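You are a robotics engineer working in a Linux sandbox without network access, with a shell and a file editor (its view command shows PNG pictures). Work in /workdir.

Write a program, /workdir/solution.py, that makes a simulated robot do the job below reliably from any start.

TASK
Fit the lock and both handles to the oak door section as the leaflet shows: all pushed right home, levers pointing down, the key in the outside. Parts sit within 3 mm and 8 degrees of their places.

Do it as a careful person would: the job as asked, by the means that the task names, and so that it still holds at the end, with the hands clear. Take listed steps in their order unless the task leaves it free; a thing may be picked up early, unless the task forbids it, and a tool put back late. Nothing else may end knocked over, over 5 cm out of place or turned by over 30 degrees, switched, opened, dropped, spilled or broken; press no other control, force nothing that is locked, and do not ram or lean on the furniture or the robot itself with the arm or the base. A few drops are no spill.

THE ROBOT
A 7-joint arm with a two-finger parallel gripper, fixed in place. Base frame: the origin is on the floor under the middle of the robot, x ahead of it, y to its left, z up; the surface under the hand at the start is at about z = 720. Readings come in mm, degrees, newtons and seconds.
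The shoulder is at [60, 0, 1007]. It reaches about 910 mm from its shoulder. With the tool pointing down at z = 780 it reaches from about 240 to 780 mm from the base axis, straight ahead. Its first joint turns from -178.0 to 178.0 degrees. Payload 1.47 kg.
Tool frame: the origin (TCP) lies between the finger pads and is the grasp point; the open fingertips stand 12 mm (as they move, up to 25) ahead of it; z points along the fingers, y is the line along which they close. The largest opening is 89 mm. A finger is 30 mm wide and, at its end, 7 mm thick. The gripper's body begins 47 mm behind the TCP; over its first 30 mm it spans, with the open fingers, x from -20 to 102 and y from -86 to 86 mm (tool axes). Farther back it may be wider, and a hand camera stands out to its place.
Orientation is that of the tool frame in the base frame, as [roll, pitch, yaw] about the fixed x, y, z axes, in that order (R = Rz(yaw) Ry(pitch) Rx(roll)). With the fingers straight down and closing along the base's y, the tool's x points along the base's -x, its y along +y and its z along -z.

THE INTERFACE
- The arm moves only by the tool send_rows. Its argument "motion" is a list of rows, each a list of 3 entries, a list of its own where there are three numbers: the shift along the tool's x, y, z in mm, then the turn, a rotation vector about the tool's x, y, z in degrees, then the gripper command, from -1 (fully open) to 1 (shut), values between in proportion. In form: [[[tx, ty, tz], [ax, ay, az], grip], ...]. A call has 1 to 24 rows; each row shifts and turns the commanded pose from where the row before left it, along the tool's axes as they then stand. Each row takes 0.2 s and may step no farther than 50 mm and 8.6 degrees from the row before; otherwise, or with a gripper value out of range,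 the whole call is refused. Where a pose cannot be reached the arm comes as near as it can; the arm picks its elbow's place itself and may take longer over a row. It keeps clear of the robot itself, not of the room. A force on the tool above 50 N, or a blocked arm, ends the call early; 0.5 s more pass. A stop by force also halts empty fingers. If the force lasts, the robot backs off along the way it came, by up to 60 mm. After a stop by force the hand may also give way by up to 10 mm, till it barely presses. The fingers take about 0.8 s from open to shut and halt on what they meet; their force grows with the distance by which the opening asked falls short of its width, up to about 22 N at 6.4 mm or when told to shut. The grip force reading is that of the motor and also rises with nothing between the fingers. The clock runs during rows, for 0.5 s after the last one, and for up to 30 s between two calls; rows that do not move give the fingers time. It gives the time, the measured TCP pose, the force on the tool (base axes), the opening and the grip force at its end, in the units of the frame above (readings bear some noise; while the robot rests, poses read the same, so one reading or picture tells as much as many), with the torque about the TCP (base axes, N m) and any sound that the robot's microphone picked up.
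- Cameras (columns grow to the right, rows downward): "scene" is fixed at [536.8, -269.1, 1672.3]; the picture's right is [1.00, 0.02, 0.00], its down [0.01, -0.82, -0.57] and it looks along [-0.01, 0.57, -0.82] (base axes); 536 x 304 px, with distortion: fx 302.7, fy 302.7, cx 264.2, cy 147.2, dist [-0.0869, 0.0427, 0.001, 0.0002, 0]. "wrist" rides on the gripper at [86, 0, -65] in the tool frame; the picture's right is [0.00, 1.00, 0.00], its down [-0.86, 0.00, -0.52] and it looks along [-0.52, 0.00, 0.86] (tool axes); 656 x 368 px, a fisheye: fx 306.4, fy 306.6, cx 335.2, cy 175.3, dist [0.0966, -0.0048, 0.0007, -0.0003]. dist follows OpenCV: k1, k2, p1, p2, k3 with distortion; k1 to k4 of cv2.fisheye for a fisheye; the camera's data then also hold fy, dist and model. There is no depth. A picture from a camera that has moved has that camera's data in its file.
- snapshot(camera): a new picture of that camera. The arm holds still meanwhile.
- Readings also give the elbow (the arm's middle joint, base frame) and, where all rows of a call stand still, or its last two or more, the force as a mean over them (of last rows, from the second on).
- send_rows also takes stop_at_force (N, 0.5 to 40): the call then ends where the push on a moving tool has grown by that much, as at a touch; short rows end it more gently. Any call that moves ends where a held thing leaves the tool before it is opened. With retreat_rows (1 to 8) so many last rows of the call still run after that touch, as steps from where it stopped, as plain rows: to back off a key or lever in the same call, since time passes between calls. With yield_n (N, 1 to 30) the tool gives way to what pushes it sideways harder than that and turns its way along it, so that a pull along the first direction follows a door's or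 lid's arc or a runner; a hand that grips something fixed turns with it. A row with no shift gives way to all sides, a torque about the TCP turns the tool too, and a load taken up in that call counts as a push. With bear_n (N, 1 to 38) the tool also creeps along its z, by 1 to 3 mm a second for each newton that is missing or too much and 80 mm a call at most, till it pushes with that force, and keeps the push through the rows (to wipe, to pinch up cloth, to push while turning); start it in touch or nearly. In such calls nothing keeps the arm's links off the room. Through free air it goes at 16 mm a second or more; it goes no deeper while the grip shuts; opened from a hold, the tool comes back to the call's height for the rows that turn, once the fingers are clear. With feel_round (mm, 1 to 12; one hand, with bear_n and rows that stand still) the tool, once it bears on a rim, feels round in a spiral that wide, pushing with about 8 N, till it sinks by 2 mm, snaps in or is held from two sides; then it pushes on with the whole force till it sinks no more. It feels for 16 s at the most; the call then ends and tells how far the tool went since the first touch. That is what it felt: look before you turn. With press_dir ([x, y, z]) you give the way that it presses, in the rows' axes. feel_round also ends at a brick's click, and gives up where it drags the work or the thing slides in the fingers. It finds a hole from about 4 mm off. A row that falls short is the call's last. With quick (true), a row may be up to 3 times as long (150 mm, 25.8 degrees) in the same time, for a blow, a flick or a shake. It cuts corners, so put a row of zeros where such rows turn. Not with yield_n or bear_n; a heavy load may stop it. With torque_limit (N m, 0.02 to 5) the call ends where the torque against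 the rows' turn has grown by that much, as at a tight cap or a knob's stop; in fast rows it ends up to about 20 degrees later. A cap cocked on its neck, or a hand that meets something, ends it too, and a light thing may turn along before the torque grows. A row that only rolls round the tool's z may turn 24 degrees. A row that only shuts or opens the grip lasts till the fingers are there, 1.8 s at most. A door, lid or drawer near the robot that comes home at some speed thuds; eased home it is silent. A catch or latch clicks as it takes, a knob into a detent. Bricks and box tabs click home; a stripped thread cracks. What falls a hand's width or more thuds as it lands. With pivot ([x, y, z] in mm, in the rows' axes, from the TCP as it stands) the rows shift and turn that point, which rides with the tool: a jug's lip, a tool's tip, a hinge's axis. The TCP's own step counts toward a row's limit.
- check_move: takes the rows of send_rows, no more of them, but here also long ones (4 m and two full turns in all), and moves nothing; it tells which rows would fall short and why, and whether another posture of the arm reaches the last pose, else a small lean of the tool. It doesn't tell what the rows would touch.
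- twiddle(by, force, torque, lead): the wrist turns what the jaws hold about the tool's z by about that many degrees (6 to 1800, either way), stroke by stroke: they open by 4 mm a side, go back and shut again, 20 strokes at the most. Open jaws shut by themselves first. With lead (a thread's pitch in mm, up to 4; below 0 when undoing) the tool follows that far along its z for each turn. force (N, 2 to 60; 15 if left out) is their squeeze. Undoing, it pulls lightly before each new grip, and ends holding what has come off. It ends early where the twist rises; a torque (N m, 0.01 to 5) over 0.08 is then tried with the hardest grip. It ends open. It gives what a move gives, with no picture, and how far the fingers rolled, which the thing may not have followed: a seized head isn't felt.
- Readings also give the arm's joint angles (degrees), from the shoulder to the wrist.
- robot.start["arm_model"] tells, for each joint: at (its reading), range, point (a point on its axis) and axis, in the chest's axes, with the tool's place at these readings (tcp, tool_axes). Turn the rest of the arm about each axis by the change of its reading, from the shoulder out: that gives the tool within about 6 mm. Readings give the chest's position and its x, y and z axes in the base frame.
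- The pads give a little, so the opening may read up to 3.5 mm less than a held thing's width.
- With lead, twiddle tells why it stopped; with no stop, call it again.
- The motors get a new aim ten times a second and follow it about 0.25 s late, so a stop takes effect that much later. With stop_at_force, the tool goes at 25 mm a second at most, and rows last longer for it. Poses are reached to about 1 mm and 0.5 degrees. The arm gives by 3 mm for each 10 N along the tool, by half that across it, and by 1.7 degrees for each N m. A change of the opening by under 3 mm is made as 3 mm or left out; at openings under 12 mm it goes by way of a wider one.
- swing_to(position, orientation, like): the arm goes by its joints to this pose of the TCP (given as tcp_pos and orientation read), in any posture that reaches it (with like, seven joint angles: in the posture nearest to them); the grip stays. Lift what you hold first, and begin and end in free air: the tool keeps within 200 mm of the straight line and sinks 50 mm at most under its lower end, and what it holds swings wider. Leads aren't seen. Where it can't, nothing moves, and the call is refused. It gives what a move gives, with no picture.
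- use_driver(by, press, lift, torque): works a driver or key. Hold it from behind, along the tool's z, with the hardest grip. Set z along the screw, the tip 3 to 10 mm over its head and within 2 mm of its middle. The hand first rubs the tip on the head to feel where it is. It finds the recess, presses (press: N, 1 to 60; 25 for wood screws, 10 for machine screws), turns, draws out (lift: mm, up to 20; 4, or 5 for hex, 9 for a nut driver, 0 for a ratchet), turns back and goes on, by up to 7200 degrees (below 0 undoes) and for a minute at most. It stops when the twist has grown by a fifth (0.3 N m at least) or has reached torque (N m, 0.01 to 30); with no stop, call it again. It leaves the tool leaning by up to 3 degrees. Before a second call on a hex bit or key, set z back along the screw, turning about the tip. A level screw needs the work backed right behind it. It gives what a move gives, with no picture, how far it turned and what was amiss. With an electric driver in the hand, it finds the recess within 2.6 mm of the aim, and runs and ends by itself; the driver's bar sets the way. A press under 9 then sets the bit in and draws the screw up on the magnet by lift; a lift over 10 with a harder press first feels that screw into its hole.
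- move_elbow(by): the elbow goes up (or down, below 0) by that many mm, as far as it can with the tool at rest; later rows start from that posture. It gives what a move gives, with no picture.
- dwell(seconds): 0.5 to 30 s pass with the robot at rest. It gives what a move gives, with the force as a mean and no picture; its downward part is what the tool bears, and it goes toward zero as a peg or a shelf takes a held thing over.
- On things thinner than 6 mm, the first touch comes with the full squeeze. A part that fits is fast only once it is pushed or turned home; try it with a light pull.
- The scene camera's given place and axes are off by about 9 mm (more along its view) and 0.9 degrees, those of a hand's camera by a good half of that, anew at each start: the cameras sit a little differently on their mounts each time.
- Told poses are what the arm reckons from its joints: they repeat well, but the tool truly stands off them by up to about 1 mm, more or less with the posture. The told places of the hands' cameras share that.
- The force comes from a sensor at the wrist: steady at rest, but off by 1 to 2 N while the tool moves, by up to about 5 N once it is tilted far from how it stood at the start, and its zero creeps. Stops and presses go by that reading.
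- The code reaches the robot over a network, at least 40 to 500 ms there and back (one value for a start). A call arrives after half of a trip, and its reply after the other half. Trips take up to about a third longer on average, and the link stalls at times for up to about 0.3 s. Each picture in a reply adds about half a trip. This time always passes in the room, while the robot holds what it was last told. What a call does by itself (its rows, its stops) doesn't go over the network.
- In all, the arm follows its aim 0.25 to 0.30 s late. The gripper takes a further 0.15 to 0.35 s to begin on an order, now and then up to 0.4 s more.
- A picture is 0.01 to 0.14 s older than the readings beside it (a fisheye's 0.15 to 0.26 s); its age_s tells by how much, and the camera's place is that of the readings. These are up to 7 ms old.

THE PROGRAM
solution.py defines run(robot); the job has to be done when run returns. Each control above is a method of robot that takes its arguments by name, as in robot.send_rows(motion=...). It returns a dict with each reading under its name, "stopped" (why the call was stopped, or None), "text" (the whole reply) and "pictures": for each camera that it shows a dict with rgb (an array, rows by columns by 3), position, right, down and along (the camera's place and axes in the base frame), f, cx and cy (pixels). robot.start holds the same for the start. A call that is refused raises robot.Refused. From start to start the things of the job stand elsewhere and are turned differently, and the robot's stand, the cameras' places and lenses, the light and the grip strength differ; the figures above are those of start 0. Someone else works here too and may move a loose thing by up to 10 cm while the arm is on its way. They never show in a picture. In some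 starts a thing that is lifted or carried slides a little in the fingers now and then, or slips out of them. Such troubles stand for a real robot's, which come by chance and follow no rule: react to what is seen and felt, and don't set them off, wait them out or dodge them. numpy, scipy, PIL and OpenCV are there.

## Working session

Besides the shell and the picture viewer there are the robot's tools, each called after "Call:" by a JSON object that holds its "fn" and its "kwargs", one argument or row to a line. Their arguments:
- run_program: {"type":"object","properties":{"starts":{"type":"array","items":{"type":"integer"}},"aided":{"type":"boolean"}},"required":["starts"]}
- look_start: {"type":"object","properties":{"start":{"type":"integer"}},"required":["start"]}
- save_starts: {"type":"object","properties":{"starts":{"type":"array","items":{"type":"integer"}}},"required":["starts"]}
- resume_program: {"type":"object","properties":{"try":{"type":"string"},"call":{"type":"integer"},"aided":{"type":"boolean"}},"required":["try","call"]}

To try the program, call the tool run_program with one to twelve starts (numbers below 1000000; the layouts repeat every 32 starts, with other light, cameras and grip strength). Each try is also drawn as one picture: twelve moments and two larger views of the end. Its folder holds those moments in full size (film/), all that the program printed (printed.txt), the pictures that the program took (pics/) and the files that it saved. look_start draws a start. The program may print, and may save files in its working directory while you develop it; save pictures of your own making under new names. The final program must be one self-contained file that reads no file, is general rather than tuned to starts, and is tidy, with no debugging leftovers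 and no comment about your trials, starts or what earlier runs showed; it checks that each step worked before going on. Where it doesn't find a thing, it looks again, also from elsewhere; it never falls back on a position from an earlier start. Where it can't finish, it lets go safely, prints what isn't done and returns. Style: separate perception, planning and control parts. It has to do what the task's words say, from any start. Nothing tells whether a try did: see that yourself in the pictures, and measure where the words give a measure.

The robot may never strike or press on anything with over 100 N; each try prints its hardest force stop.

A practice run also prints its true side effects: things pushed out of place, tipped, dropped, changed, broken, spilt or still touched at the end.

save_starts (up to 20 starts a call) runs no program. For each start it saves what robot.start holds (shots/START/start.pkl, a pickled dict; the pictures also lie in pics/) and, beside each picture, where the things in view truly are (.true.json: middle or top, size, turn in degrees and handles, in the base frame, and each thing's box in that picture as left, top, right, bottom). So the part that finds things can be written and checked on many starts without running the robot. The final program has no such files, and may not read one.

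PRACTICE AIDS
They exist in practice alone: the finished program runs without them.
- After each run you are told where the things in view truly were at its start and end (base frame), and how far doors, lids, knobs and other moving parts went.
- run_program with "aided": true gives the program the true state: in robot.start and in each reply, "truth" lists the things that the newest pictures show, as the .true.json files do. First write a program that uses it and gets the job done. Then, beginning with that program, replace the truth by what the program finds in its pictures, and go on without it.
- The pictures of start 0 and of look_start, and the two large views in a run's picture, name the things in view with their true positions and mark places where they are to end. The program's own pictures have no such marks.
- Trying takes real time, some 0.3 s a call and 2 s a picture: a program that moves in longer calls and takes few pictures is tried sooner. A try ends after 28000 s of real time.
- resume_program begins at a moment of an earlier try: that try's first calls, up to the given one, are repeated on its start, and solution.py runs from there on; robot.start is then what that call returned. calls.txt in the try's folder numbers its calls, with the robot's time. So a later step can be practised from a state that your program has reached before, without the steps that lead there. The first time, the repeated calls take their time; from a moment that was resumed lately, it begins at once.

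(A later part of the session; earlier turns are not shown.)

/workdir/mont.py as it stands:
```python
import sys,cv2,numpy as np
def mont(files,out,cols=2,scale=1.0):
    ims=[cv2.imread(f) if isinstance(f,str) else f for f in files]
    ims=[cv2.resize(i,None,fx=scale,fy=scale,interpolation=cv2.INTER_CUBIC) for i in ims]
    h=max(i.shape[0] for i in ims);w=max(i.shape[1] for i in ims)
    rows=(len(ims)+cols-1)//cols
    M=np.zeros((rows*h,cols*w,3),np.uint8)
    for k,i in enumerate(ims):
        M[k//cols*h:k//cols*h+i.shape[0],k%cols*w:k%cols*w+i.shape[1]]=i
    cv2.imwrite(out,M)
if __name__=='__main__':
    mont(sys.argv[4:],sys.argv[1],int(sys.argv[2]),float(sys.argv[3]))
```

View /workdir/v/a.png

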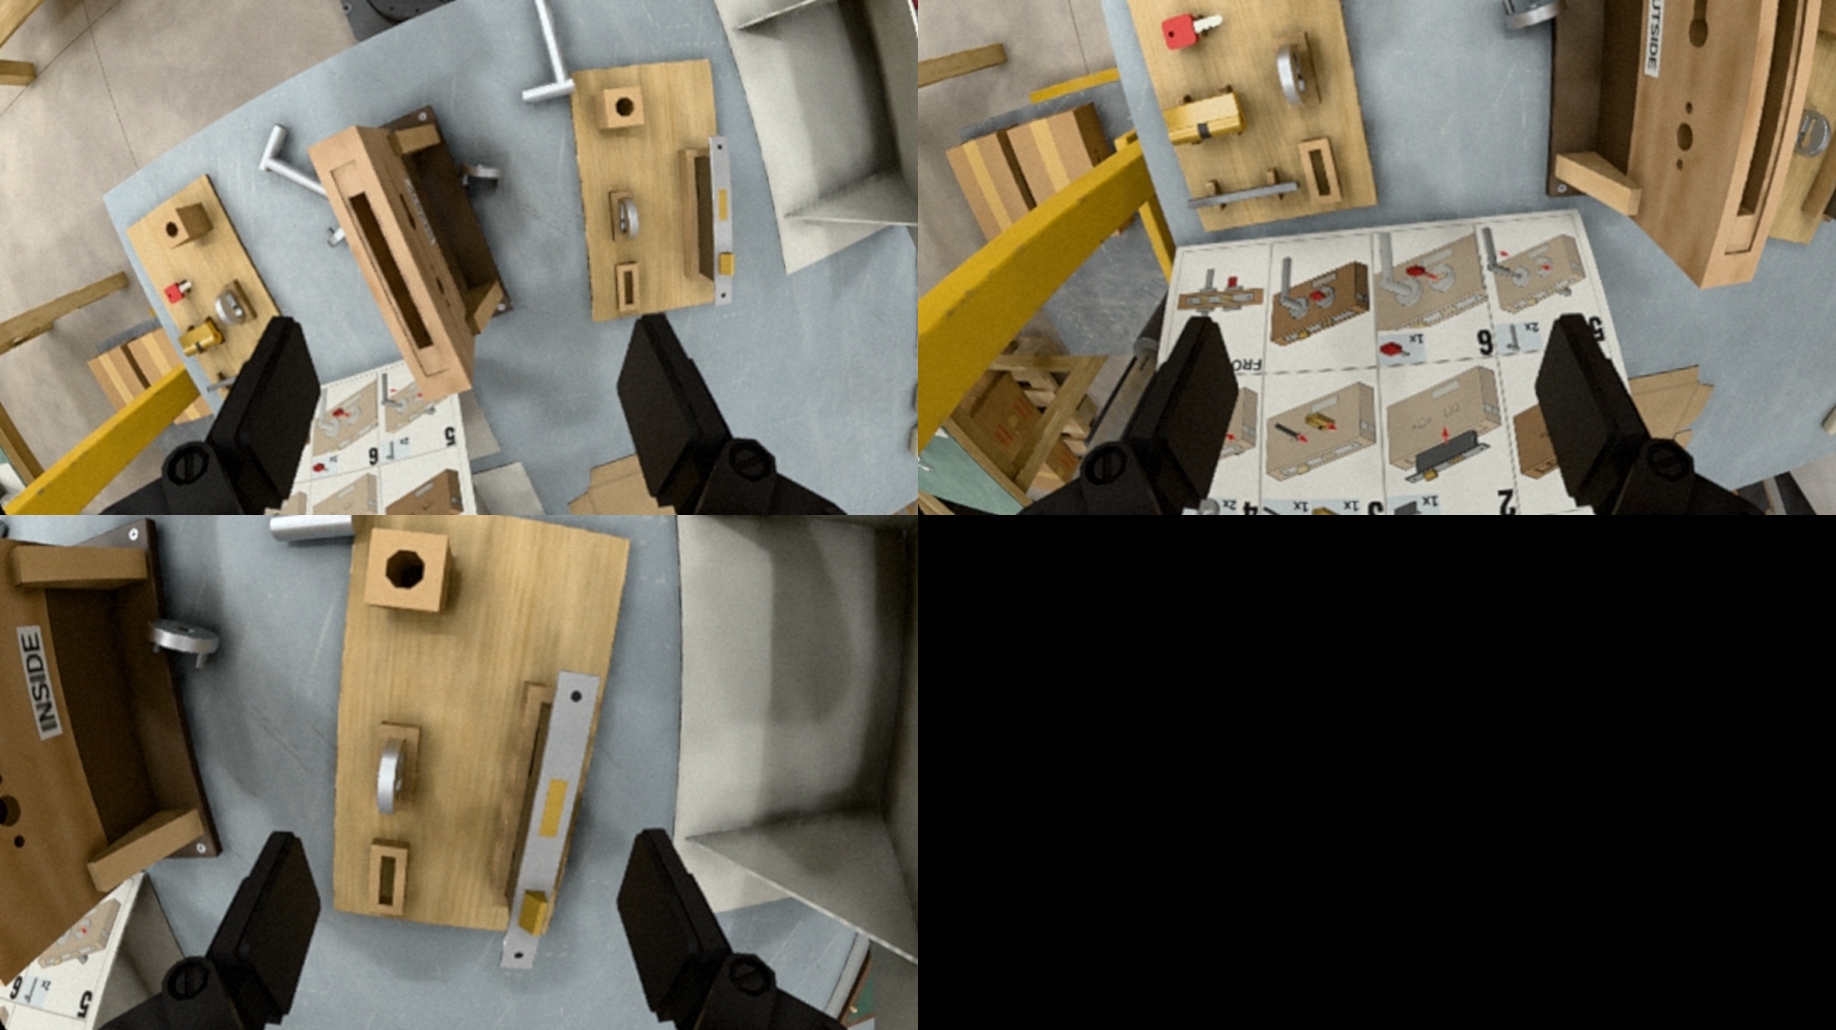

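View /workdir/v/b.png

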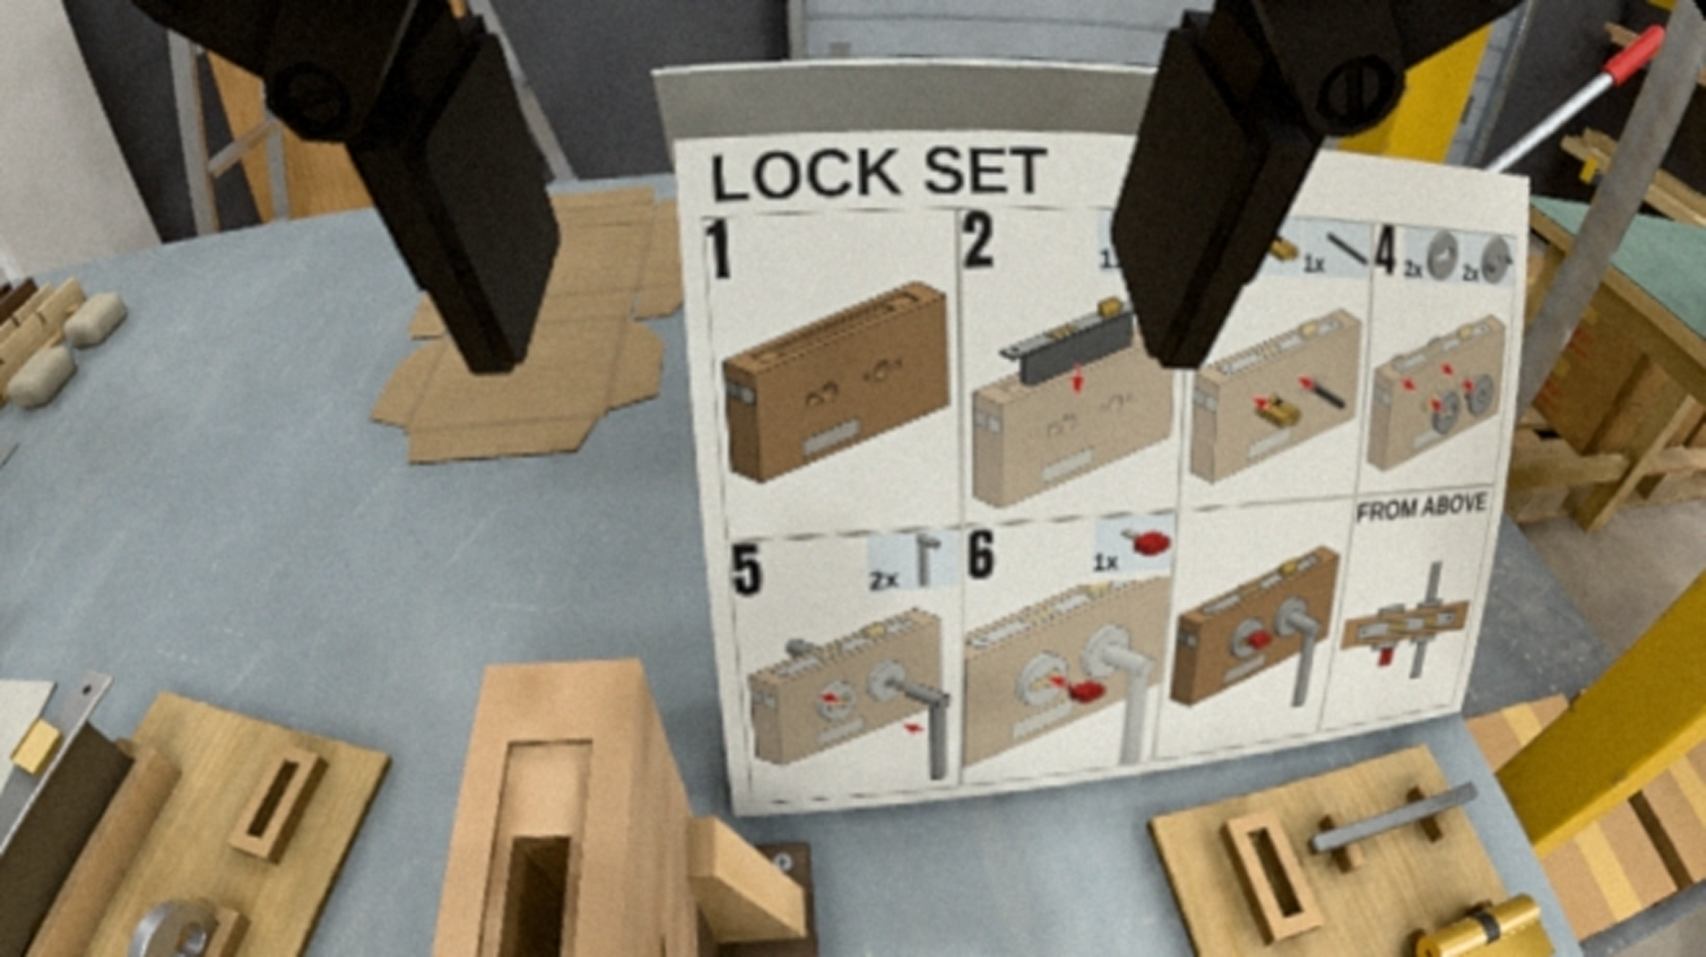

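```bash
cd /workdir; python3 - <<'E'
import json,pickle,numpy as np
names=set()
for s in range(32):
    d=pickle.load(open(f'shots/{s}/start.pkl','rb'))
    T=json.load(open(f'shots/{s}/pics/000_scene.true.json'))['things']+json.load(open(f'shots/{s}/pics/000_wrist.true.json'))['things']
    U=[]
    for t in T:
        t.pop('box',None)
        if t not in U: U.append(t)
    names|={(t['name'],tuple(t['size'])) for t in U}
    f=lambda n:' '.join(f"({t['centre'][0]:.0f},{t['centre'][1]:.0f},{t['centre'][2]:.0f};{t['yaw']:.0f}"+(f",t{t['tilt']}" if t['tilt']>1 else '')+')' for t in U if t['name']==n)
    w=d['pictures']['wrist']; sc=d['pictures']['scene']
    print(s,'ch',round(d['chest position'][2]),'tcp',np.round(d['tcp_pos']).astype(int).tolist(),'L',f('sash lock'),'S',f('square spindle'),'C',f('lock cylinder'),'K',f('door key'),'P',f('keyhole plate'))
print(names)
for s in range(0,32,3):
    d=pickle.load(open(f'shots/{s}/start.pkl','rb'));w=d['pictures']['wrist']; sc=d['pictures']['scene']
    from scipy.spatial.transform import Rotation as Rot
    R=Rot.from_euler('xyz',d['orientation'],degrees=True).as_matrix()
    print(s,w['rgb'].shape,w['f'],w['cx'],w['cy'],w['dist'],np.round(R.T@(w['position']-d['tcp_pos']),1),np.round(R.T@w['along'],3),sc['rgb'].shape,sc['f'],sc['position'],d['joint angles'], d['arm_model']['point'][0])
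E
```

```text
0 ch 1007 tcp [310, 427, 1130] L (322,627,772;-58) S (792,146,747;-42) C (750,84,751;-42) K (691,36,747;-42) P (364,541,754;-58) (673,125,754;-42)
1 ch 1007 tcp [475, 245, 1162] L (221,747,772;-179) S (579,327,747;-37) C (541,261,751;-37) K (486,209,747;-37) P (190,582,754;-46) (461,297,754;-37)
2 ch 1007 tcp [280, 369, 1186] L (-8,745,763;129) S (608,304,747;-45) C (562,244,751;-45) K (501,200,747;-45) P (131,649,754;-47) (488,290,754;-45)
3 ch 1007 tcp [393, 305, 1148] L (512,298,772;-95) S (563,-392,747;-89) C (488,-403,751;-89) K (413,-392,747;-89) P (494,204,754;-95) (466,-318,754;-89)
4 ch 1007 tcp [354, 42, 1149] L (257,720,772;-26) S (686,311,747;-34) C (652,243,751;-34) K (600,188,747;-34) P (337,669,754;-26) (571,274,754;-34)
5 ch 1007 tcp [304, 102, 1164] L (275,611,772;-45) S (786,205,747;-52) C (734,150,751;-52) K (667,113,747;-52) P (335,537,754;-45) (665,204,754;-52)
6 ch 1007 tcp [376, 344, 1124] L (274,582,772;-68) S (721,185,747;-44) C (675,124,751;-44) K (614,79,747;-44) P (300,490,754;-68) (601,169,754;-44)
7 ch 1007 tcp [432, 289, 1167] L (229,674,772;-57) S (630,205,747;-46) C (583,146,751;-46) K (520,103,747;-46) P (192,570,754;-47) (509,193,754;-46)
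8 ch 1007 tcp [139, 463, 1152] L (279,771,772;119) S (748,250,747;-47) C (700,191,751;-47) K (637,149,747;-47) P (295,621,754;-45) (627,239,754;-47)
9 ch 1007 tcp [75, 452, 1095] L (230,666,772;-62) S (642,245,747;-43) C (598,183,751;-43) K (538,137,747;-43) P (265,577,754;-62) (522,226,754;-43)
10 ch 1007 tcp [371, 172, 1113] L (86,766,772;-41) S (676,312,747;-41) C (634,249,751;-41) K (576,200,747;-41) P (161,665,754;-44) (557,289,754;-41)
11 ch 1007 tcp [304, -407, 1087] L (455,319,731;91,t84) S (522,-428,747;-87) C (448,-442,751;-87) K (372,-434,747;-87) P (449,124,754;-91) (423,-358,754;-87)
12 ch 1007 tcp [372, 382, 1128] L (277,649,772;-62) S (702,159,747;-46) C (654,100,751;-46) K (592,57,747;-46) P (312,560,754;-62) (581,148,754;-46)
13 ch 1007 tcp [391, 8, 1163] L (519,260,772;-86) S (643,-324,747;-81) C (570,-346,751;-81) K (494,-345,747;-81) P (528,202,754;-98) (537,-265,754;-81)
14 ch 1007 tcp [397, -237, 1096] L (450,189,772;-73) S (536,-437,747;-84) C (462,-455,751;-84) K (386,-451,747;-84) P (511,148,754;-83) (433,-373,754;-84)
15 ch 1007 tcp [333, 321, 1131] L (290,684,768;-99,t6) S (741,162,747;-47) C (692,104,751;-47) K (628,63,747;-47) P (416,559,754;-48) (620,153,754;-47)
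16 ch 1007 tcp [383, -158, 1091] L (498,231,772;96) S (605,-420,747;-90) C (530,-430,751;-90) K (455,-417,747;-90) P (541,166,754;-87) (510,-345,754;-90)
17 ch 1007 tcp [204, 396, 1132] L (301,591,772;-50) S (802,164,747;-44) C (757,103,751;-44) K (696,58,747;-44) P (369,582,754;-48) (682,148,754;-44)
18 ch 1007 tcp [386, -65, 1105] L (550,310,772;-94) S (603,-365,747;-85) C (529,-381,751;-85) K (453,-375,747;-85) P (533,216,754;-94) (502,-298,754;-85)
19 ch 1007 tcp [190, 309, 1109] L (317,590,772;119) S (821,173,747;-52) C (767,119,751;-52) K (701,83,747;-52) P (318,523,754;-51) (700,174,754;-52)
20 ch 1007 tcp [342, 249, 1167] L (236,562,772;-50) S (717,180,747;-45) C (671,119,751;-45) K (610,75,747;-45) P (289,483,754;-50) (597,165,754;-45)
21 ch 1007 tcp [218, -341, 1142] L (437,371,731;96,t84) S (557,-359,747;-88) C (482,-371,751;-88) K (407,-361,747;-88) P (443,151,754;-105) (459,-287,754;-88)
22 ch 1007 tcp [380, 92, 1089] L (231,585,763;-46) S (772,106,747;-47) C (724,48,751;-47) K (661,5,747;-47) P (394,461,754;-51) (652,96,754;-47)
23 ch 1007 tcp [61, 393, 1177] L (266,634,772;140) S (695,236,747;-48) C (647,178,751;-48) K (583,137,747;-48) P (269,566,754;-40) (575,228,754;-48)
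24 ch 1007 tcp [391, -26, 1137] L (280,684,772;-28) S (684,236,747;-36) C (648,170,751;-36) K (593,117,747;-36) P (292,599,754;-40) (567,204,754;-36)
25 ch 1007 tcp [386, -234, 1170] L (409,196,772;106) S (559,-497,747;-88) C (484,-509,751;-88) K (409,-499,747;-88) P (453,67,754;-90) (461,-425,754;-88)
26 ch 1007 tcp [180, 421, 1134] L (147,680,731;141,t84) S (760,237,747;-45) C (714,177,751;-45) K (652,132,747;-45) P (301,562,754;-45) (640,223,754;-45)
27 ch 1007 tcp [223, 327, 1116] L (186,634,772;-41) S (702,185,747;-50) C (650,129,751;-50) K (585,90,747;-50) P (251,563,754;-41) (581,181,754;-50)
28 ch 1007 tcp [6, 391, 1189] L (187,760,772;-46) S (680,239,747;-46) C (633,180,751;-46) K (570,137,747;-46) P (245,685,754;-46) (560,228,754;-46)
29 ch 1007 tcp [410, -81, 1122] L (337,576,772;124) S (707,146,747;-43) C (663,84,751;-43) K (603,38,747;-43) P (362,512,754;-55) (588,128,754;-43)
30 ch 1007 tcp [269, 389, 1146] L (156,617,763;137) S (694,186,747;-48) C (644,129,751;-48) K (580,88,747;-48) P (297,515,754;-48) (573,179,754;-48)
31 ch 1007 tcp [386, 91, 1109] L (441,715,763;-102) S (753,230,747;-33) C (721,161,751;-33) K (670,105,747;-33) P (311,558,754;-28) (639,191,754;-33)
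{('steel lever', (58.0, 19.0, 124.0)), ('sash lock', (22.0, 190.0, 86.0)), ('keyhole plate', (10.0, 50.0, 50.0)), ('lock board', (180.0, 310.0, 65.0)), ('lever rose', (23.0, 50.0, 50.0)), ('leaflet', (420.0, 235.0, 236.0)), ('leaflet', (420.0, 193.0, 265.0)), ('square spindle', (110.0, 8.0, 8.0)), ('lock cylinder', (66.0, 33.0, 16.0)), ('door key', (52.0, 25.0, 8.0)), ('cylinder board', (180.0, 310.0, 65.0))}
0 (368, 656, 3) 306.4 335.2 175.3 [ 0.0966 -0.0048  0.0007 -0.0003] [ 86.6   0.6 -64.1] [-0.516 -0.001  0.856] (304, 536, 3) 302.7 [ 536.8 -269.1 1672.3] [58.0, 5.0, 1.8, 84.2, -0.2, 90.8, -120.2] [60.0, 0.0, 0.0]
3 (368, 656, 3) 306.4 335.2 175.3 [ 0.0966 -0.0048  0.0007 -0.0003] [ 85.4   0.2 -64.2] [-0.518  0.     0.856] (304, 536, 3) 382.8 [ -129.2 -1121.8  1606.9] [42.0, -3.1, 0.4, 90.5, 0.0, 92.6, -137.4] [60.0, 0.0, 0.0]
6 (368, 656, 3) 306.4 335.2 175.3 [ 0.0966 -0.0048  0.0007 -0.0003] [ 86.4   0.5 -64.2] [-0.517  0.     0.856] (304, 536, 3) 307.9 [ 676.9 -358.1 1527.7] [45.0, -1.0, 2.4, 92.3, 0.0, 88.7, -132.7] [60.0, 0.0, 0.0]
9 (368, 656, 3) 306.4 335.2 175.3 [ 0.0966 -0.0048  0.0007 -0.0003] [ 86.7   0.1 -64.2] [-0.518  0.001  0.856] (304, 536, 3) 382.8 [ 351.1 -301.4 1641.5] [86.3, -4.9, 1.8, 101.4, 0.1, 83.5, -92.0] [60.0, 0.0, 0.0]
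12 (368, 656, 3) 306.4 335.2 175.3 [ 0.0966 -0.0048  0.0007 -0.0003] [ 86.4   0.1 -64.3] [-0.518  0.     0.855] (304, 536, 3) 382.8 [-398.7  526.4 1524.9] [50.7, 4.6, 0.1, 85.1, 0.0, 90.4, -129.2] [60.0, 0.0, 0.0]
15 (368, 656, 3) 306.4 335.2 175.3 [ 0.0966 -0.0048  0.0007 -0.0003] [ 85.8   0.  -64.1] [-0.517 -0.     0.856] (304, 536, 3) 382.8 [ 437.6 -471.8 1952.2] [48.1, -9.7, 1.3, 100.4, 0.2, 89.3, -130.6] [60.0, 0.0, 0.0]
18 (368, 656, 3) 306.4 335.2 175.3 [ 0.0966 -0.0048  0.0007 -0.0003] [ 86.7   0.  -64. ] [-0.517 -0.002  0.856] (304, 536, 3) 382.8 [-169.6 -698.8 1903. ] [-82.5, -47.3, 43.3, 118.1, 30.6, 98.7, 135.3] [60.0, 0.0, 0.0]
21 (368, 656, 3) 306.4 335.2 175.3 [ 0.0966 -0.0048  0.0007 -0.0003] [ 86.7   0.3 -64.5] [-0.517  0.001  0.856] (304, 536, 3) 326.9 [ 172.3 -825.3 1465.8] [-65.0, -18.0, -0.1, 106.4, 0.0, 91.7, 114.9] [60.0, 0.0, 0.0]
24 (368, 656, 3) 306.4 335.2 175.3 [ 0.0966 -0.0048  0.0007 -0.0003] [ 86.4  -0.5 -64. ] [-0.517 -0.001  0.856] (304, 536, 3) 382.8 [ 700.4 -707.8 1674.5] [-80.3, -47.1, 42.9, 111.6, 31.0, 104.4, 140.6] [60.0, 0.0, 0.0]
27 (368, 656, 3) 306.4 335.2 175.3 [ 0.0966 -0.0048  0.0007 -0.0003] [ 85.2  -0.3 -62.5] [-0.517  0.001  0.856] (304, 536, 3) 283.2 [ 511.4 -242.1 1682.8] [62.8, -21.0, 0.5, 113.3, 0.2, 87.7, -116.7] [60.0, 0.0, 0.0]
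30 (368, 656, 3) 306.4 335.2 175.3 [ 0.0966 -0.0048  0.0007 -0.0003] [ 85.9  -0.4 -64.1] [-0.517  0.     0.856] (304, 536, 3) 382.8 [-473.9  376.7 1414.4] [60.1, -5.0, 1.6, 93.1, 0.1, 92.0, -118.4] [60.0, 0.0, 0.0]
```

```bash
cd /workdir; python3 - <<'E'
import json,pickle,numpy as np
for s in range(32):
    T=json.load(open(f'shots/{s}/pics/000_scene.true.json'))['things']+json.load(open(f'shots/{s}/pics/000_wrist.true.json'))['things']
    U=[]
    for t in T:
        t.pop('box',None)
        if t not in U: U.append(t)
    f=lambda n:' '.join(f"({t['centre'][0]:.0f},{t['centre'][1]:.0f},{t['centre'][2]:.0f};{t['yaw']:.0f},t{t['tilt']})" for t in U if n in t['name'])
    print(s,'R',f('lever rose'),'V',f('steel lever'), 'F',f('leaflet'))
E
python3 mont.py v/b.png 4 0.9 shots/{11,15,16,17,18,19,20,21,22,23,24,25,26,27,30,31}/pics/000_scene.png
```

```text
0 R (389,368,745;-162,t0) (510,235,745;64,t25) V (226,367,730;128,t86) (459,165,729;-4,t90) F 
1 R (70,700,731;-31,t60) (326,532,745;1,t0) V (112,483,791;134,t0) (296,199,734;126,t88) F 
2 R (244,786,731;-132,t90) (304,278,745;59,t0) V (159,515,729;154,t90) (335,448,738;-8,t99) F 
3 R (372,133,731;95,t90) (265,-223,745;-4,t0) V (278,54,729;40,t90) (364,-235,734;-4,t85) F (500,501,838;180,t0)
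4 R (228,533,754;17,t0) (575,360,754;39,t0) V (353,556,735;-36,t89) (486,180,791;-34,t0) F 
5 R (191,646,734;135,t85) (453,179,745;35,t0) V (370,459,735;-137,t85) (488,89,733;129,t82) F 
6 R (143,404,745;-155,t0) (763,86,745;120,t0) V (191,427,791;112,t0) (428,207,729;-8,t90) F 
7 R (180,409,745;81,t0) (368,253,745;47,t0) V (113,472,791;133,t0) (407,119,791;-46,t0) F (667,412,853;-49,t0)
8 R (314,508,745;-115,t0) (517,264,745;131,t0) V (219,521,791;135,t0) (430,252,729;-86,t90) F 
9 R (112,564,754;-124,t0) (427,226,745;53,t0) V (161,402,729;9,t90) (381,229,740;-118,t93) F 
10 R (167,443,745;25,t0) (354,377,745;-48,t0) V (238,539,735;-147,t96) (354,312,729;117,t90) F 
11 R (534,-279,745;-174,t0) V (302,6,735;64,t89) (346,-214,729;-83,t90) F 
12 R (365,526,745;-68,t0) (448,-4,745;-121,t0) V (262,416,730;176,t86) (359,119,729;18,t90) F 
13 R (336,161,745;-157,t0) (455,-208,745;-15,t68) V (402,201,791;82,t0) (366,-218,729;103,t90) F 
14 R (356,-28,745;117,t0) (364,-240,745;130,t0) V (388,53,729;95,t90) (300,-302,729;123,t90) F (718,-325,853;-90,t0)
15 R (241,317,745;32,t0) (517,293,745;-62,t0) V (335,463,791;132,t0) (440,206,729;-22,t90) F 
16 R (321,-13,745;3,t0) (652,-32,745;33,t0) V (297,36,729;88,t90) (429,-226,729;-67,t90) F 
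17 R (505,505,745;-72,t0) (642,99,754;66,t0) V (331,346,736;58,t84) (515,194,729;-31,t90) F 
18 R (616,68,745;135,t0) (282,-166,745;-54,t135) V (431,57,729;115,t90) (411,-208,729;128,t90) F 
19 R (471,647,745;116,t0) (601,331,745;35,t0) V (339,334,729;-166,t90) (467,151,729;-34,t90) F 
20 R (366,686,745;-110,t0) (469,191,745;45,t0) V (281,380,729;-38,t90) (418,170,729;55,t90) F 
21 R (649,222,745;179,t0) (292,-343,754;-11,t0) V (380,93,734;-154,t85) (326,-217,735;161,t96) F 
22 R (176,336,745;32,t0) (551,460,745;-86,t0) V (416,374,740;-110,t92) (486,120,737;51,t98) F 
23 R (271,428,731;150,t60) (532,261,745;163,t0) V (271,357,729;132,t90) (461,235,740;-174,t88) F 
24 R (437,311,745;114,t0) (521,45,754;46,t0) V (285,459,739;58,t94) (335,191,729;13,t90) F 
25 R (640,88,745;-128,t0) (430,-342,731;-58,t90) V (279,-43,729;107,t90) (380,-324,734;-175,t95) F 
26 R (447,576,745;-145,t0) (531,265,745;-29,t0) V (246,393,729;125,t90) (413,155,712;150,t90) F 
27 R (213,472,754;-43,t0) (741,81,745;-2,t0) V (273,363,729;-169,t90) (425,201,731;144,t85) F 
28 R (235,583,745;91,t0) (415,92,745;-87,t0) V (108,524,734;-152,t89) (438,205,729;160,t90) F 
29 R (418,534,754;-120,t0) (579,-27,754;-129,t0) V (206,359,729;-56,t90) (392,89,729;9,t90) F 
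30 R (386,472,745;-73,t0) (495,143,754;-163,t0) V (217,418,791;132,t0) (435,202,729;-46,t90) F 
31 R (358,607,754;-41,t0) (477,225,745;-14,t0) V (268,439,791;152,t0) (556,96,791;-33,t0) F 
```

View /workdir/v/b.png

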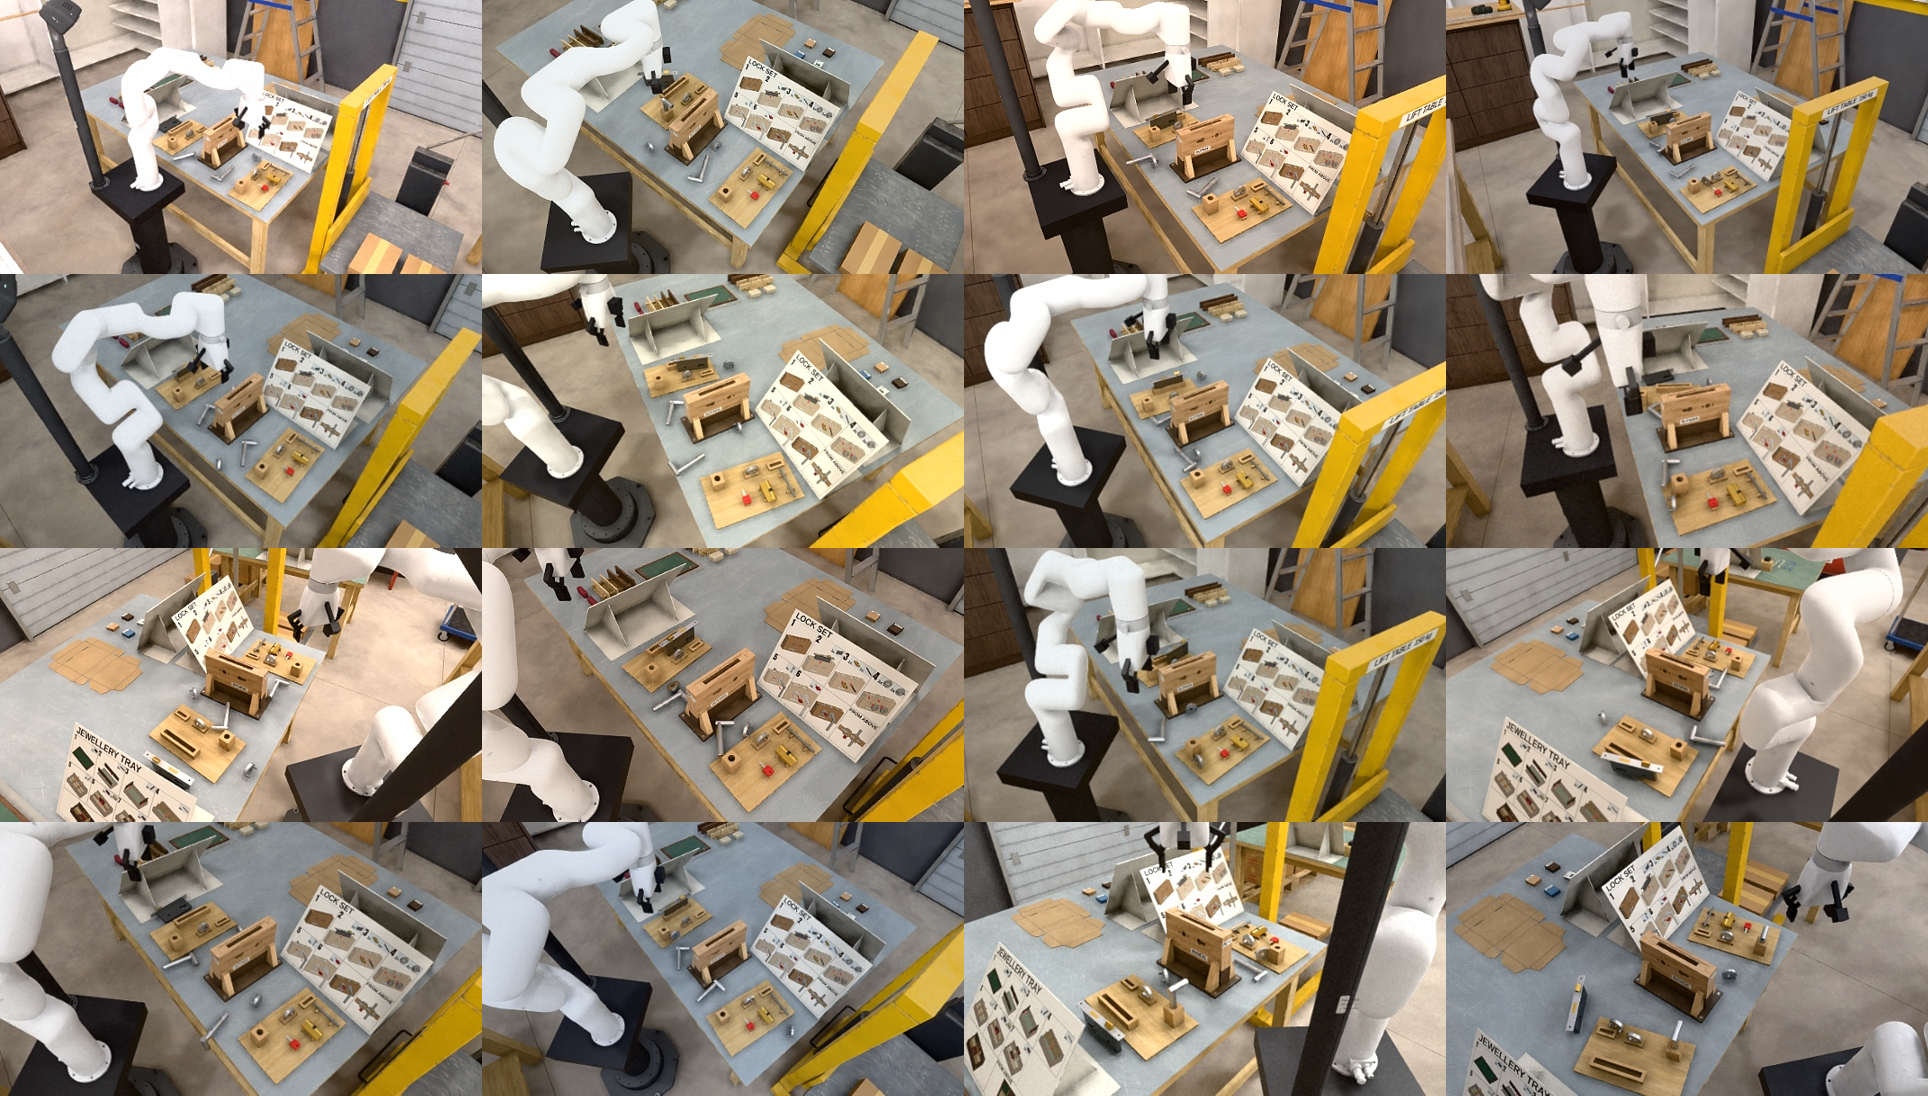

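```bash
cd /workdir; cat > src/geo.py <<'E'
import time

import cv2
import numpy as np
from scipy.spatial.transform import Rotation

# =============================================================================
# Geometry: poses are 4x4 matrices, lengths are mm, angles are degrees
# =============================================================================

X, Y, Z = np.eye(3)


def unit(v):
    v = np.asarray(v, float)
    return v / np.maximum(np.linalg.norm(v, axis=-1, keepdims=True), 1e-12)


def pose(rotation=np.eye(3), position=(0, 0, 0)):
    T = np.eye(4)
    T[:3, :3], T[:3, 3] = rotation, position
    return T


def shift(x, y=None, z=None):
    return pose(position=x if y is None else (x, y, z))


def turn(axis, angle):
    return pose(cv2.Rodrigues(np.radians(angle) * np.asarray(axis, float))[0])


def twist(step):
    """The pose given by a shift and a rotation vector."""
    return pose(cv2.Rodrigues(np.radians(np.asarray(step[3:6], float)))[0], step[:3])


def untwist(T):
    return np.r_[T[:3, 3], Rotation.from_matrix(T[:3, :3]).as_rotvec(degrees=True)]


def inv(T):
    return pose(T[:3, :3].T, -T[:3, :3].T @ T[:3, 3])


def apply(T, points):
    return np.asarray(points, float) @ T[:3, :3].T + T[:3, 3]


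def frame(position, x, z):
    """The pose with this z axis whose x axis lies as near to x as it can."""
    z = unit(z)
    y = unit(np.cross(z, x))
    return pose(np.c_[np.cross(y, z), y, z], position)


def gap_between(A, B):
    """Distance and angle between two poses."""
    step = untwist(inv(A) @ B)
    return np.linalg.norm(step[:3]), np.linalg.norm(step[3:])


def blend(A, B, share):
    return A @ twist(untwist(inv(A) @ B) * share)


def heading(v):
    return np.degrees(np.arctan2(v[1], v[0]))


def level(angle):
    """The level unit vector with this heading."""
    return np.array([np.cos(np.radians(angle)), np.sin(np.radians(angle)), 0.0])


def wrap(angle):
    return (angle + 180.0) % 360.0 - 180.0
E
cat > src/kin.py <<'E'
class Kinematics:
    """The arm's joint chain, worked for many postures at once."""

    def __init__(self, start):
        model, chest = start["arm_model"], np.array(start["chest position"], float)
        self.zero = np.array(model["at"], float)
        self.low, self.high = np.array(model["range"], float).T
        self.points = chest + np.array(model["point"], float)
        self.axes = unit(model["axis"])
        axes = np.array(model["tool_axes"], float)
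        self.tool = frame(chest + np.array(model["tcp"], float), axes[0], axes[2])
        self.shoulder = self.points[0]

    def forward(self, q):
        """Tool poses, and each joint's point and axis, for postures q (n x 7)."""
        angles = np.radians(np.atleast_2d(q) - self.zero)
        R, t = np.tile(np.eye(3), (len(angles), 1, 1)), np.zeros((len(angles), 3))
        points, axes = [], []
        for point, axis, angle in zip(self.points, self.axes, angles.T):
            points.append(R @ point + t)
            axes.append(R @ axis)
            K = np.cross(np.eye(3), axis)
            R = R @ (np.eye(3) + np.sin(angle)[:, None, None] * K + (1 - np.cos(angle))[:, None, None] * (K @ K))
            t = points[-1] - R @ point
        T = np.tile(np.eye(4), (len(angles), 1, 1))
        T[:, :3, :3], T[:, :3, 3] = R @ self.tool[:3, :3], R @ self.tool[:3, 3] + t
        return T, np.stack(points, 1), np.stack(axes, 1)

    def seed(self, T):
        """Elbow-up postures that face the poses T."""
        wrist = T[:, :3, 3] - 247 * T[:, :3, 2] - self.shoulder
        q = np.tile([0.0, 20, 0, 75, 0, 75, 0], (len(T), 1))
        q[:, 0] = np.degrees(np.arctan2(wrist[:, 1], wrist[:, 0]))
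        base = self.forward(q)[0]
        swing = Rotation.from_matrix(base[:, :3, :3].transpose(0, 2, 1) @ T[:, :3, :3]).as_quat()
        q[:, 6] = np.clip(wrap(2 * np.degrees(np.arctan2(swing[:, 2], swing[:, 3]))), -165, 165)
        return q

    def inverse(self, T, q=None, rounds=40):
        """Postures for the poses T with the elbow kept up, and whether each pose is reached."""
        T = np.asarray(T).reshape(-1, 4, 4)
        q = self.seed(T) if q is None else np.array(np.broadcast_to(q, (len(T), 7)))
        for _ in range(rounds):
            now, points, axes = self.forward(q)
            miss = np.c_[(T[:, :3, 3] - now[:, :3, 3]) / 300,
                         Rotation.from_matrix(T[:, :3, :3] @ now[:, :3, :3].transpose(0, 2, 1)).as_rotvec()]
            J = np.concatenate([np.cross(axes, now[:, None, :3, 3] - points) / 300, axes], 2).transpose(0, 2, 1)
            pull = np.zeros_like(q)
            pull[:, 2] = -0.3 * np.radians(q[:, 2])
            rest = miss - (J @ pull[:, :, None])[:, :, 0]
            step = pull + (J.transpose(0, 2, 1) @ np.linalg.solve(J @ J.transpose(0, 2, 1) + 4e-4 * np.eye(6),
                                                                 rest[:, :, None]))[:, :, 0]
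            step *= np.minimum(1, 0.35 / np.abs(step).max(1, keepdims=True).clip(1e-9))
            q = np.clip(q + np.degrees(step), self.low + 3, self.high - 3)
        return q, (np.linalg.norm(miss[:, :3], axis=1) < 0.004) & (np.linalg.norm(miss[:, 3:], axis=1) < 0.005)
E
cat > dev.py <<'E'
import pickle,json,sys,glob,os
def load(*mods):
    src='\n'.join(open(f'/workdir/src/{m}.py').read() for m in mods)
    return src
E
cat > t1.py <<'E'
from dev import *
exec(load('geo','kin'))
d=pickle.load(open('shots/0/start.pkl','rb')); K=Kinematics(d)
T,p,a=K.forward(np.zeros(7)); print(np.round(T[0],2),np.round(p[0],1),np.round(a[0],3))
for s in [3,18,24]:
    e=pickle.load(open(f'shots/{s}/start.pkl','rb')); print(K.forward(e['joint angles'])[0][0,:3,3],e['tcp_pos'])
Ts=np.array([frame([60+r,0,750],[0,-1,0],[np.sin(np.radians(t)),0,-np.cos(np.radians(t))]) for r,t in [(250,0),(500,0),(700,0),(720,0),(780,20),(810,30)]])
t=time.time();q,ok=K.inverse(Ts);print(time.time()-t);print(np.round(q),ok)
sh=pickle.load(open('runs/004_start0/shots.pkl','rb'))
def ray(c,uv):
    K_=np.array([[c['f'],0,c['cx']],[0,c['fy'],c['cy']],[0,0,1]])
    n=cv2.fisheye.undistortPoints(np.array([[uv]],float),K_,np.array(c['dist']))[0,0]
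    return unit(n[0]*c['right']+n[1]*c['down']+c['along'])
def tri(obs):
    A=np.zeros((3,3));b=np.zeros(3)
    for c,uv in obs:
        r=ray(c,uv);M=np.eye(3)-np.outer(r,r);A+=M;b+=M@c['position']
    return np.linalg.solve(A,b)
c=[s['pictures']['wrist'] for s in sh]
a=tri([(c[0],(428/1.4,401/1.4)),(c[1],(655-640/2.6,367-660/2.6)),(c[2],((1703-918)/1.4,287/1.4))])
b=tri([(c[0],(470/1.4,388/1.4)),(c[1],(655-487/2.6,367-665/2.6)),(c[2],((1752-918)/1.4,280/1.4))])
print(a,b)
for uv in [(308,149),(355,125)]:
    r=ray(c[0],np.array(uv)/1.4);print(c[0]['position']+r*(a[2]-c[0]['position'][2])/r[2])
E
python3 t1.py
```

```text
[[-1.00000e+00  0.00000e+00  0.00000e+00 -4.10400e+01]
 [-0.00000e+00 -1.00000e+00  0.00000e+00  5.00000e-02]
 [ 0.00000e+00  0.00000e+00  1.00000e+00  1.88904e+03]
 [ 0.00000e+00  0.00000e+00  0.00000e+00  1.00000e+00]] [[ 5.9900e+01  1.0000e-01  1.0067e+03]
 [ 5.9900e+01  1.0000e-01  1.0067e+03]
 [ 5.9900e+01  1.0000e-01  1.2997e+03]
 [ 1.1240e+02  1.0000e-01  1.2997e+03]
 [ 3.4900e+01  1.0000e-01  1.6422e+03]
 [ 3.4900e+01  1.0000e-01  1.6422e+03]
 [-4.1100e+01  1.0000e-01  1.7393e+03]] [[ 0.  0.  1.]
 [-0.  1.  0.]
 [-0. -0.  1.]
 [-0.  1. -0.]
 [ 0.  0.  1.]
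 [-0.  1.  0.]
 [ 0.  0.  1.]]
[ 393.08150137  304.37301916 1148.33143197] [392.9, 304.9, 1148.5]
[ 385.80077554  -64.37913711 1104.94539128] [385.7, -64.6, 1104.7]
[ 390.59844964  -26.05864056 1137.01706255] [390.6, -26.4, 1137.2]
0.018161773681640625
[[ -0.  -9.   0. 173.   0.  16.  90.]
 [ -0.  26.   0. 122.   0.  32.  90.]
 [ -0.  64.  -0.  55.  -0.  62.  90.]
 [ -0.  73.  -0.  37.  -0.  70.  90.]
 [ -0.  68.  -0.  53.   0.  39.  90.]
 [ -0.  71.   0.  53.   0.  26.  90.]] [ True  True  True  True  True  True]
[574.99077199 397.55830315 899.27071907] [544.70552881 426.78714122 900.39942443]
[406.22420182 225.42883668 899.27071907]
[374.29616933 255.2745756  899.27071907]
```

```bash
cd /workdir; cat > src/xarm.py <<'E'
import pickle, json
CAMERA = pose(np.c_[Y, np.cross(unit([-0.517,0,0.856]),Y), unit([-0.517,0,0.856])], (86.2,0,-64.2))
class Arm:
    def __init__(s,robot):
        s.r=robot; s.g=-1.0; s.take(robot.start); s.shots=[]; s.K=Kinematics(robot.start)
    def take(s,rep):
        s.rep=rep; s.T=pose(Rotation.from_euler('xyz',rep['orientation'],degrees=True).as_matrix(),rep['tcp_pos']); s.q=np.array(rep['joint angles'])
        s.f=np.array(rep['wrist_force']); return rep
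    def rows(s,path,step=45,astep=8):
        out=[];A=s.T
        for B in path:
            d,a=gap_between(A,B); n=max(1,int(np.ceil(max(d/step,a/astep))))
            P=A
            for k in range(1,n+1):
                N=blend(A,B,k/n); t=untwist(inv(P)@N); out.append([t[:3].tolist(),t[3:].tolist(),s.g]); P=N
            A=B
        return out
    def follow(s,path,step=45,astep=8,**kw):
        rows=s.rows(path,step,astep)
        for i in range(0,len(rows),24):
            s.take(s.r.send_rows(motion=rows[i:i+24],**kw))
            if s.rep['stopped']: print('stopped',s.rep['stopped']); break
    def go(s,T,safe=1030):
        A=s.T.copy(); A[2,3]=max(A[2,3],safe); B=T.copy(); B[2,3]=max(B[2,3],safe)
        qa,oa=s.K.inverse(A,s.q); qb,ob=s.K.inverse(B); qt,ot=s.K.inverse(T,qb)
        if not ot[0]: print('no ik',np.round(T[:3,3])); return False
        n=int(np.abs(qb-qa).max()/7)+1
        P=s.K.forward(qa+(qb-qa)*np.linspace(0,1,n+1)[:,None])[0]
        P[:,2,3]=np.maximum(P[:,2,3],safe-30)
        s.follow(list(P)+[T]); 
        if gap_between(s.T,T)[0]>1.5: s.follow([T])
        print('go',np.round(T[:3,3]),np.round(gap_between(s.T,T),1),np.round(s.q),np.round(qt[0]))
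        return True
    def snap(s,tag=''):
        rep=s.r.snapshot(camera='wrist'); c=dict(rep['pictures']['wrist']); c.update(T=s.T.copy(),q=s.q,tag=tag,width=s.rep['width'],truth=rep.get('truth'),force=s.f); s.shots.append(c); return c
    def save(s): pickle.dump(s.shots,open('shots.pkl','wb'))
    def grip(s,g):
        s.g=g; s.take(s.r.send_rows(motion=[[[0,0,0],[0,0,0],g]])); print('grip',g,s.rep['width'],s.rep['finger_force'])
def view(target,xdir,pitch,dist,up=10,roll=0):
    """tool with camera side toward heading xdir; the ray 'up' degrees above the optical axis hits target, 'pitch' from vertical"""
    tilt=pitch-31.1+up
    T=frame((0,0,0),level(xdir),-Z)@turn(X,roll)@turn(Y,-tilt)
    C=T@CAMERA
    d=C[:3,:3]@np.array([0,-np.sin(np.radians(up)),np.cos(np.radians(up))])
    T[:3,3]=np.array(target)-dist*d-C[:3,3]
    return T
E
cat > src/x1.py <<'E'
def run(robot):
    a=Arm(robot)
    D=pose(position=(475,326,900))@turn(Z,45.5); u=45.5
    def V(tag,t,xd,p,d,**k):
        T=view(t,xd,p,d,**k)
        if a.go(T,safe=max(960,min(1000,T[2,3]))): a.snap(tag)
    V('top',apply(D,[0,0,0]),u-90,10,230); V('top',apply(D,[0,0,0]),u-90,35,230)
    V('out',apply(D,[0,-22,-55]),u-90,50,230)
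    V('out',apply(D,[0,-22,-55]),u-90,75,210)
    V('outS',apply(D,[35,-22,-55]),u-90,70,135)
    V('outC',apply(D,[-35,-22,-55]),u-90,70,135)
    V('out',apply(D,[0,-22,-70]),u-125,55,260)
    V('key',[691,36,747],-42,20,125); V('key',[691,36,747],-42,45,145)
    V('cyl',[750,84,751],-70,10,135); V('cyl',[750,84,751],-110,45,150); V('cyl',[750,84,751],130,45,170)
    V('plate',[673,125,754],-42,45,160); V('plate',[673,125,754],130,45,160)
    V('spin',[770,146,747],-120,25,190)
    V('board',[690,90,740],-120,20,330);V('board',[690,90,740],-170,20,330)
    V('lever',[459,165,729],-60,10,200);V('lever',[459,165,729],-100,45,200)
    V('rose',[510,235,745],-45,30,170)
    V('end',apply(D,[-120,0,-60]),u+160,60,240)
    V('top',apply(D,[0,0,0]),u+90,10,230)
    V('in',apply(D,[0,22,-55]),u+90,50,230)
    V('in',apply(D,[0,22,-55]),u+90,72,200)
    V('rose',[389,368,745],170,30,170)
    V('lever',[226,367,730],100,10,200);V('lever',[226,367,730],-45,45,210)
    V('lock',[322,627,780],122,10,220);V('lock',[322,627,780],-58,50,220);V('lock',[322,627,780],122,45,220)
    V('board',[323,568,740],170,20,330);V('board',[323,568,740],-100,20,330)
    a.save()
E
cat src/{geo,kin,xarm,x1}.py > solution.py
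```

```text
(no output)
```

Call:
{"fn": "run_program", "kwargs": {
  "starts": [0]
}}

```text
start 0: the program ran to its end; ended at 172 s after 72 calls; force stops 0; side effects: none; picture: runs/005_start0/film.png
truly, at the start (base frame, mm): sash lock middle [322.0, 627.0, 772.0], turned -58.0 degrees; square spindle middle [792.0, 146.0, 747.0], turned -42.0 degrees; lock cylinder middle [750.0, 84.0, 751.0], turned -42.0 degrees; lever rose middle [389.0, 368.0, 745.0], turned -162.0 degrees; keyhole plate middle [364.0, 541.0, 754.0], turned -58.0 degrees; steel lever middle [226.0, 367.0, 730.0], turned 128.0 degrees; lever rose middle [510.0, 235.0, 745.0], turned 64.0 degrees; keyhole plate middle [673.0, 125.0, 754.0], turned -42.0 degrees; steel lever middle [459.0, 165.0, 729.0], turned -4.0 degrees; door key middle [691.0, 36.0, 747.0], turned -42.0 degrees; lock board middle [323.0, 568.0, 752.0], turned -58.0 degrees
truly, at the end (base frame, mm): sash lock middle [322.0, 627.0, 772.0], turned -58.0 degrees; square spindle middle [792.0, 146.0, 747.0], turned -42.0 degrees; lock cylinder middle [750.0, 84.0, 751.0], turned -42.0 degrees; lever rose middle [389.0, 368.0, 745.0], turned -162.0 degrees; keyhole plate middle [364.0, 541.0, 754.0], turned -58.0 degrees; steel lever middle [226.0, 367.0, 730.0], turned 128.0 degrees; lever rose middle [510.0, 235.0, 745.0], turned 64.0 degrees; keyhole plate middle [673.0, 125.0, 754.0], turned -42.0 degrees; steel lever middle [459.0, 165.0, 729.0], turned -4.0 degrees; door key middle [691.0, 36.0, 747.0], turned -42.0 degrees; lock board middle [323.0, 568.0, 752.0], turned -58.0 degrees; leaflet middle [105.0, 743.0, 838.0], turned -135.0 degrees
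truly, parts that move: brown sample box lid flap turns from 90 (shut) to 0 (open) degrees: 0 at the start, 0 to 0 on the way, 0 at the end
o [482. 270. 914.] [0.9 0.4] [ 26.  28. -14.  96.  45.  91.  42.] [14. 27.  0. 97. 40. 87. 45.]
go [510. 207. 974.] [0.6 0.2] [ 30.   4. -20. 116.  39.  66.  71.] [ 11.   4.   0. 116.  38.  65.  72.]
go [660.  64. 799.] [1.4 0.4] [ 25.  38. -22.  95.  16.  49.  39.] [ 6. 36. -0. 95. -1. 48. 49.]
go [689.  37. 826.] [1.2 0.2] [  3.  62. -14.  46.  27.  94.  34.] [-2. 61.  0. 46. 15. 92. 38.]
go [733. 130. 804.] [1.1 0.4] [ 32.  57. -32.  65.  18.  62.  76.] [ 14.  53.  -0.  65. -13.  61.  90.]
go [750.  83. 833.] [1.4 0.3] [ 16.  50. -24.  72.  48.  60.  86.] [ 1. 47.  0. 75. 28. 53. 95.]
go [740.  96. 847.] [0.9 0.4] [  20.   43.   -9.   80.  -21.   49. -103.] [ 14.  42.  -0.  80. -28.  50. -99.]
no ik [679. 119. 843.]
go [668. 131. 843.] [1.2 0.4] [ 24.  32.  -7.  99. -27.  44. -93.] [ 18.  32.  -0.  98. -32.  45. -90.]
no ik [775. 155. 861.]
go [676.  66. 984.] [1.  0.4] [ 33.  36. -41.  72.  22.  80. 114.] [  6.  31.  -0.  72.  -1.  78. 127.]
no ik [662.  85. 984.]
go [440. 197. 846.] [0.8 0.3] [ 62.   4. -30. 135. -13.  43. 102.] [ 32.   3.  -0. 135. -16.  43. 104.]
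go [453. 129. 847.] [1.2 0.3] [ 76.  -7. -65. 146.  32.  33.  84.] [ 11.  -3.  -0. 145.  40.  36.  78.]
go [503. 242. 842.] [0.8 0.3] [ 66.  24. -44. 114.  31.  55.  50.] [ 26.  18.   0. 116.  11.  50.  63.]
go [300. 197. 964.] [0.7 0.6] [  85.  -76.  -36.  172.  -71.   64. -114.] [  44.  -65.   -0.  178.  -22.   32. -146.]
go [ 498.  303. 1047.] [0.3 0.3] [ 156.  -28. -109.   87.  -15.   84.  -90.] [  30.   13.    0.   88.   11.   82. -107.]
go [410. 390. 978.] [0.4 0.1] [ 58.  15.   3.  99. -30.  76. -65.] [ 60.  14.  -0.  99. -29.  76. -66.]
go [398. 402. 933.] [0.9 0.2] [ 67.  26.   2.  96. -46.  86. -50.] [ 69.  26.  -0.  97. -46.  85. -51.]
go [399. 366. 842.] [0.6 0.2] [  44.   13.    6.  125.  -14.   39. -110.] [  50.   13.   -0.  125.  -12.   39. -111.]
go [232. 330. 847.] [1.2 0.1] [ 48. -12.  12. 154.  19.  31. -55.] [ 60. -12.  -0. 154.  14.  30. -52.]
go [257. 336. 855.] [0.8 0.3] [ 26.  -5.  24. 144.  38.  45.  66.] [ 50.  -5.   0. 145.  35.  44.  68.]
go [340. 598. 917.] [1.8 0.6] [ 39.  40.  34.  77. -13.  62. -52.] [ 62.  36.   0.  77.  11.  62. -65.]
go [355. 574. 907.] [0.3 0.6] [46. 30. 12. 93. 27. 49. 98.] [55. 30.  0. 92. 35. 51. 93.]
no ik [295. 670. 912.]
go [295. 573. 984.] [0.5 0.2] [ 41.  36.  40.  72. -22.  80. -91.] [  67.   30.    0.   73.    1.   77. -103.]
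go [318. 540. 984.] [0.2 0.3] [ 66.  26.  -2.  79.   1.  76. 164.] [ 65.  26.  -0.  79.  -0.  76. 165.]
```

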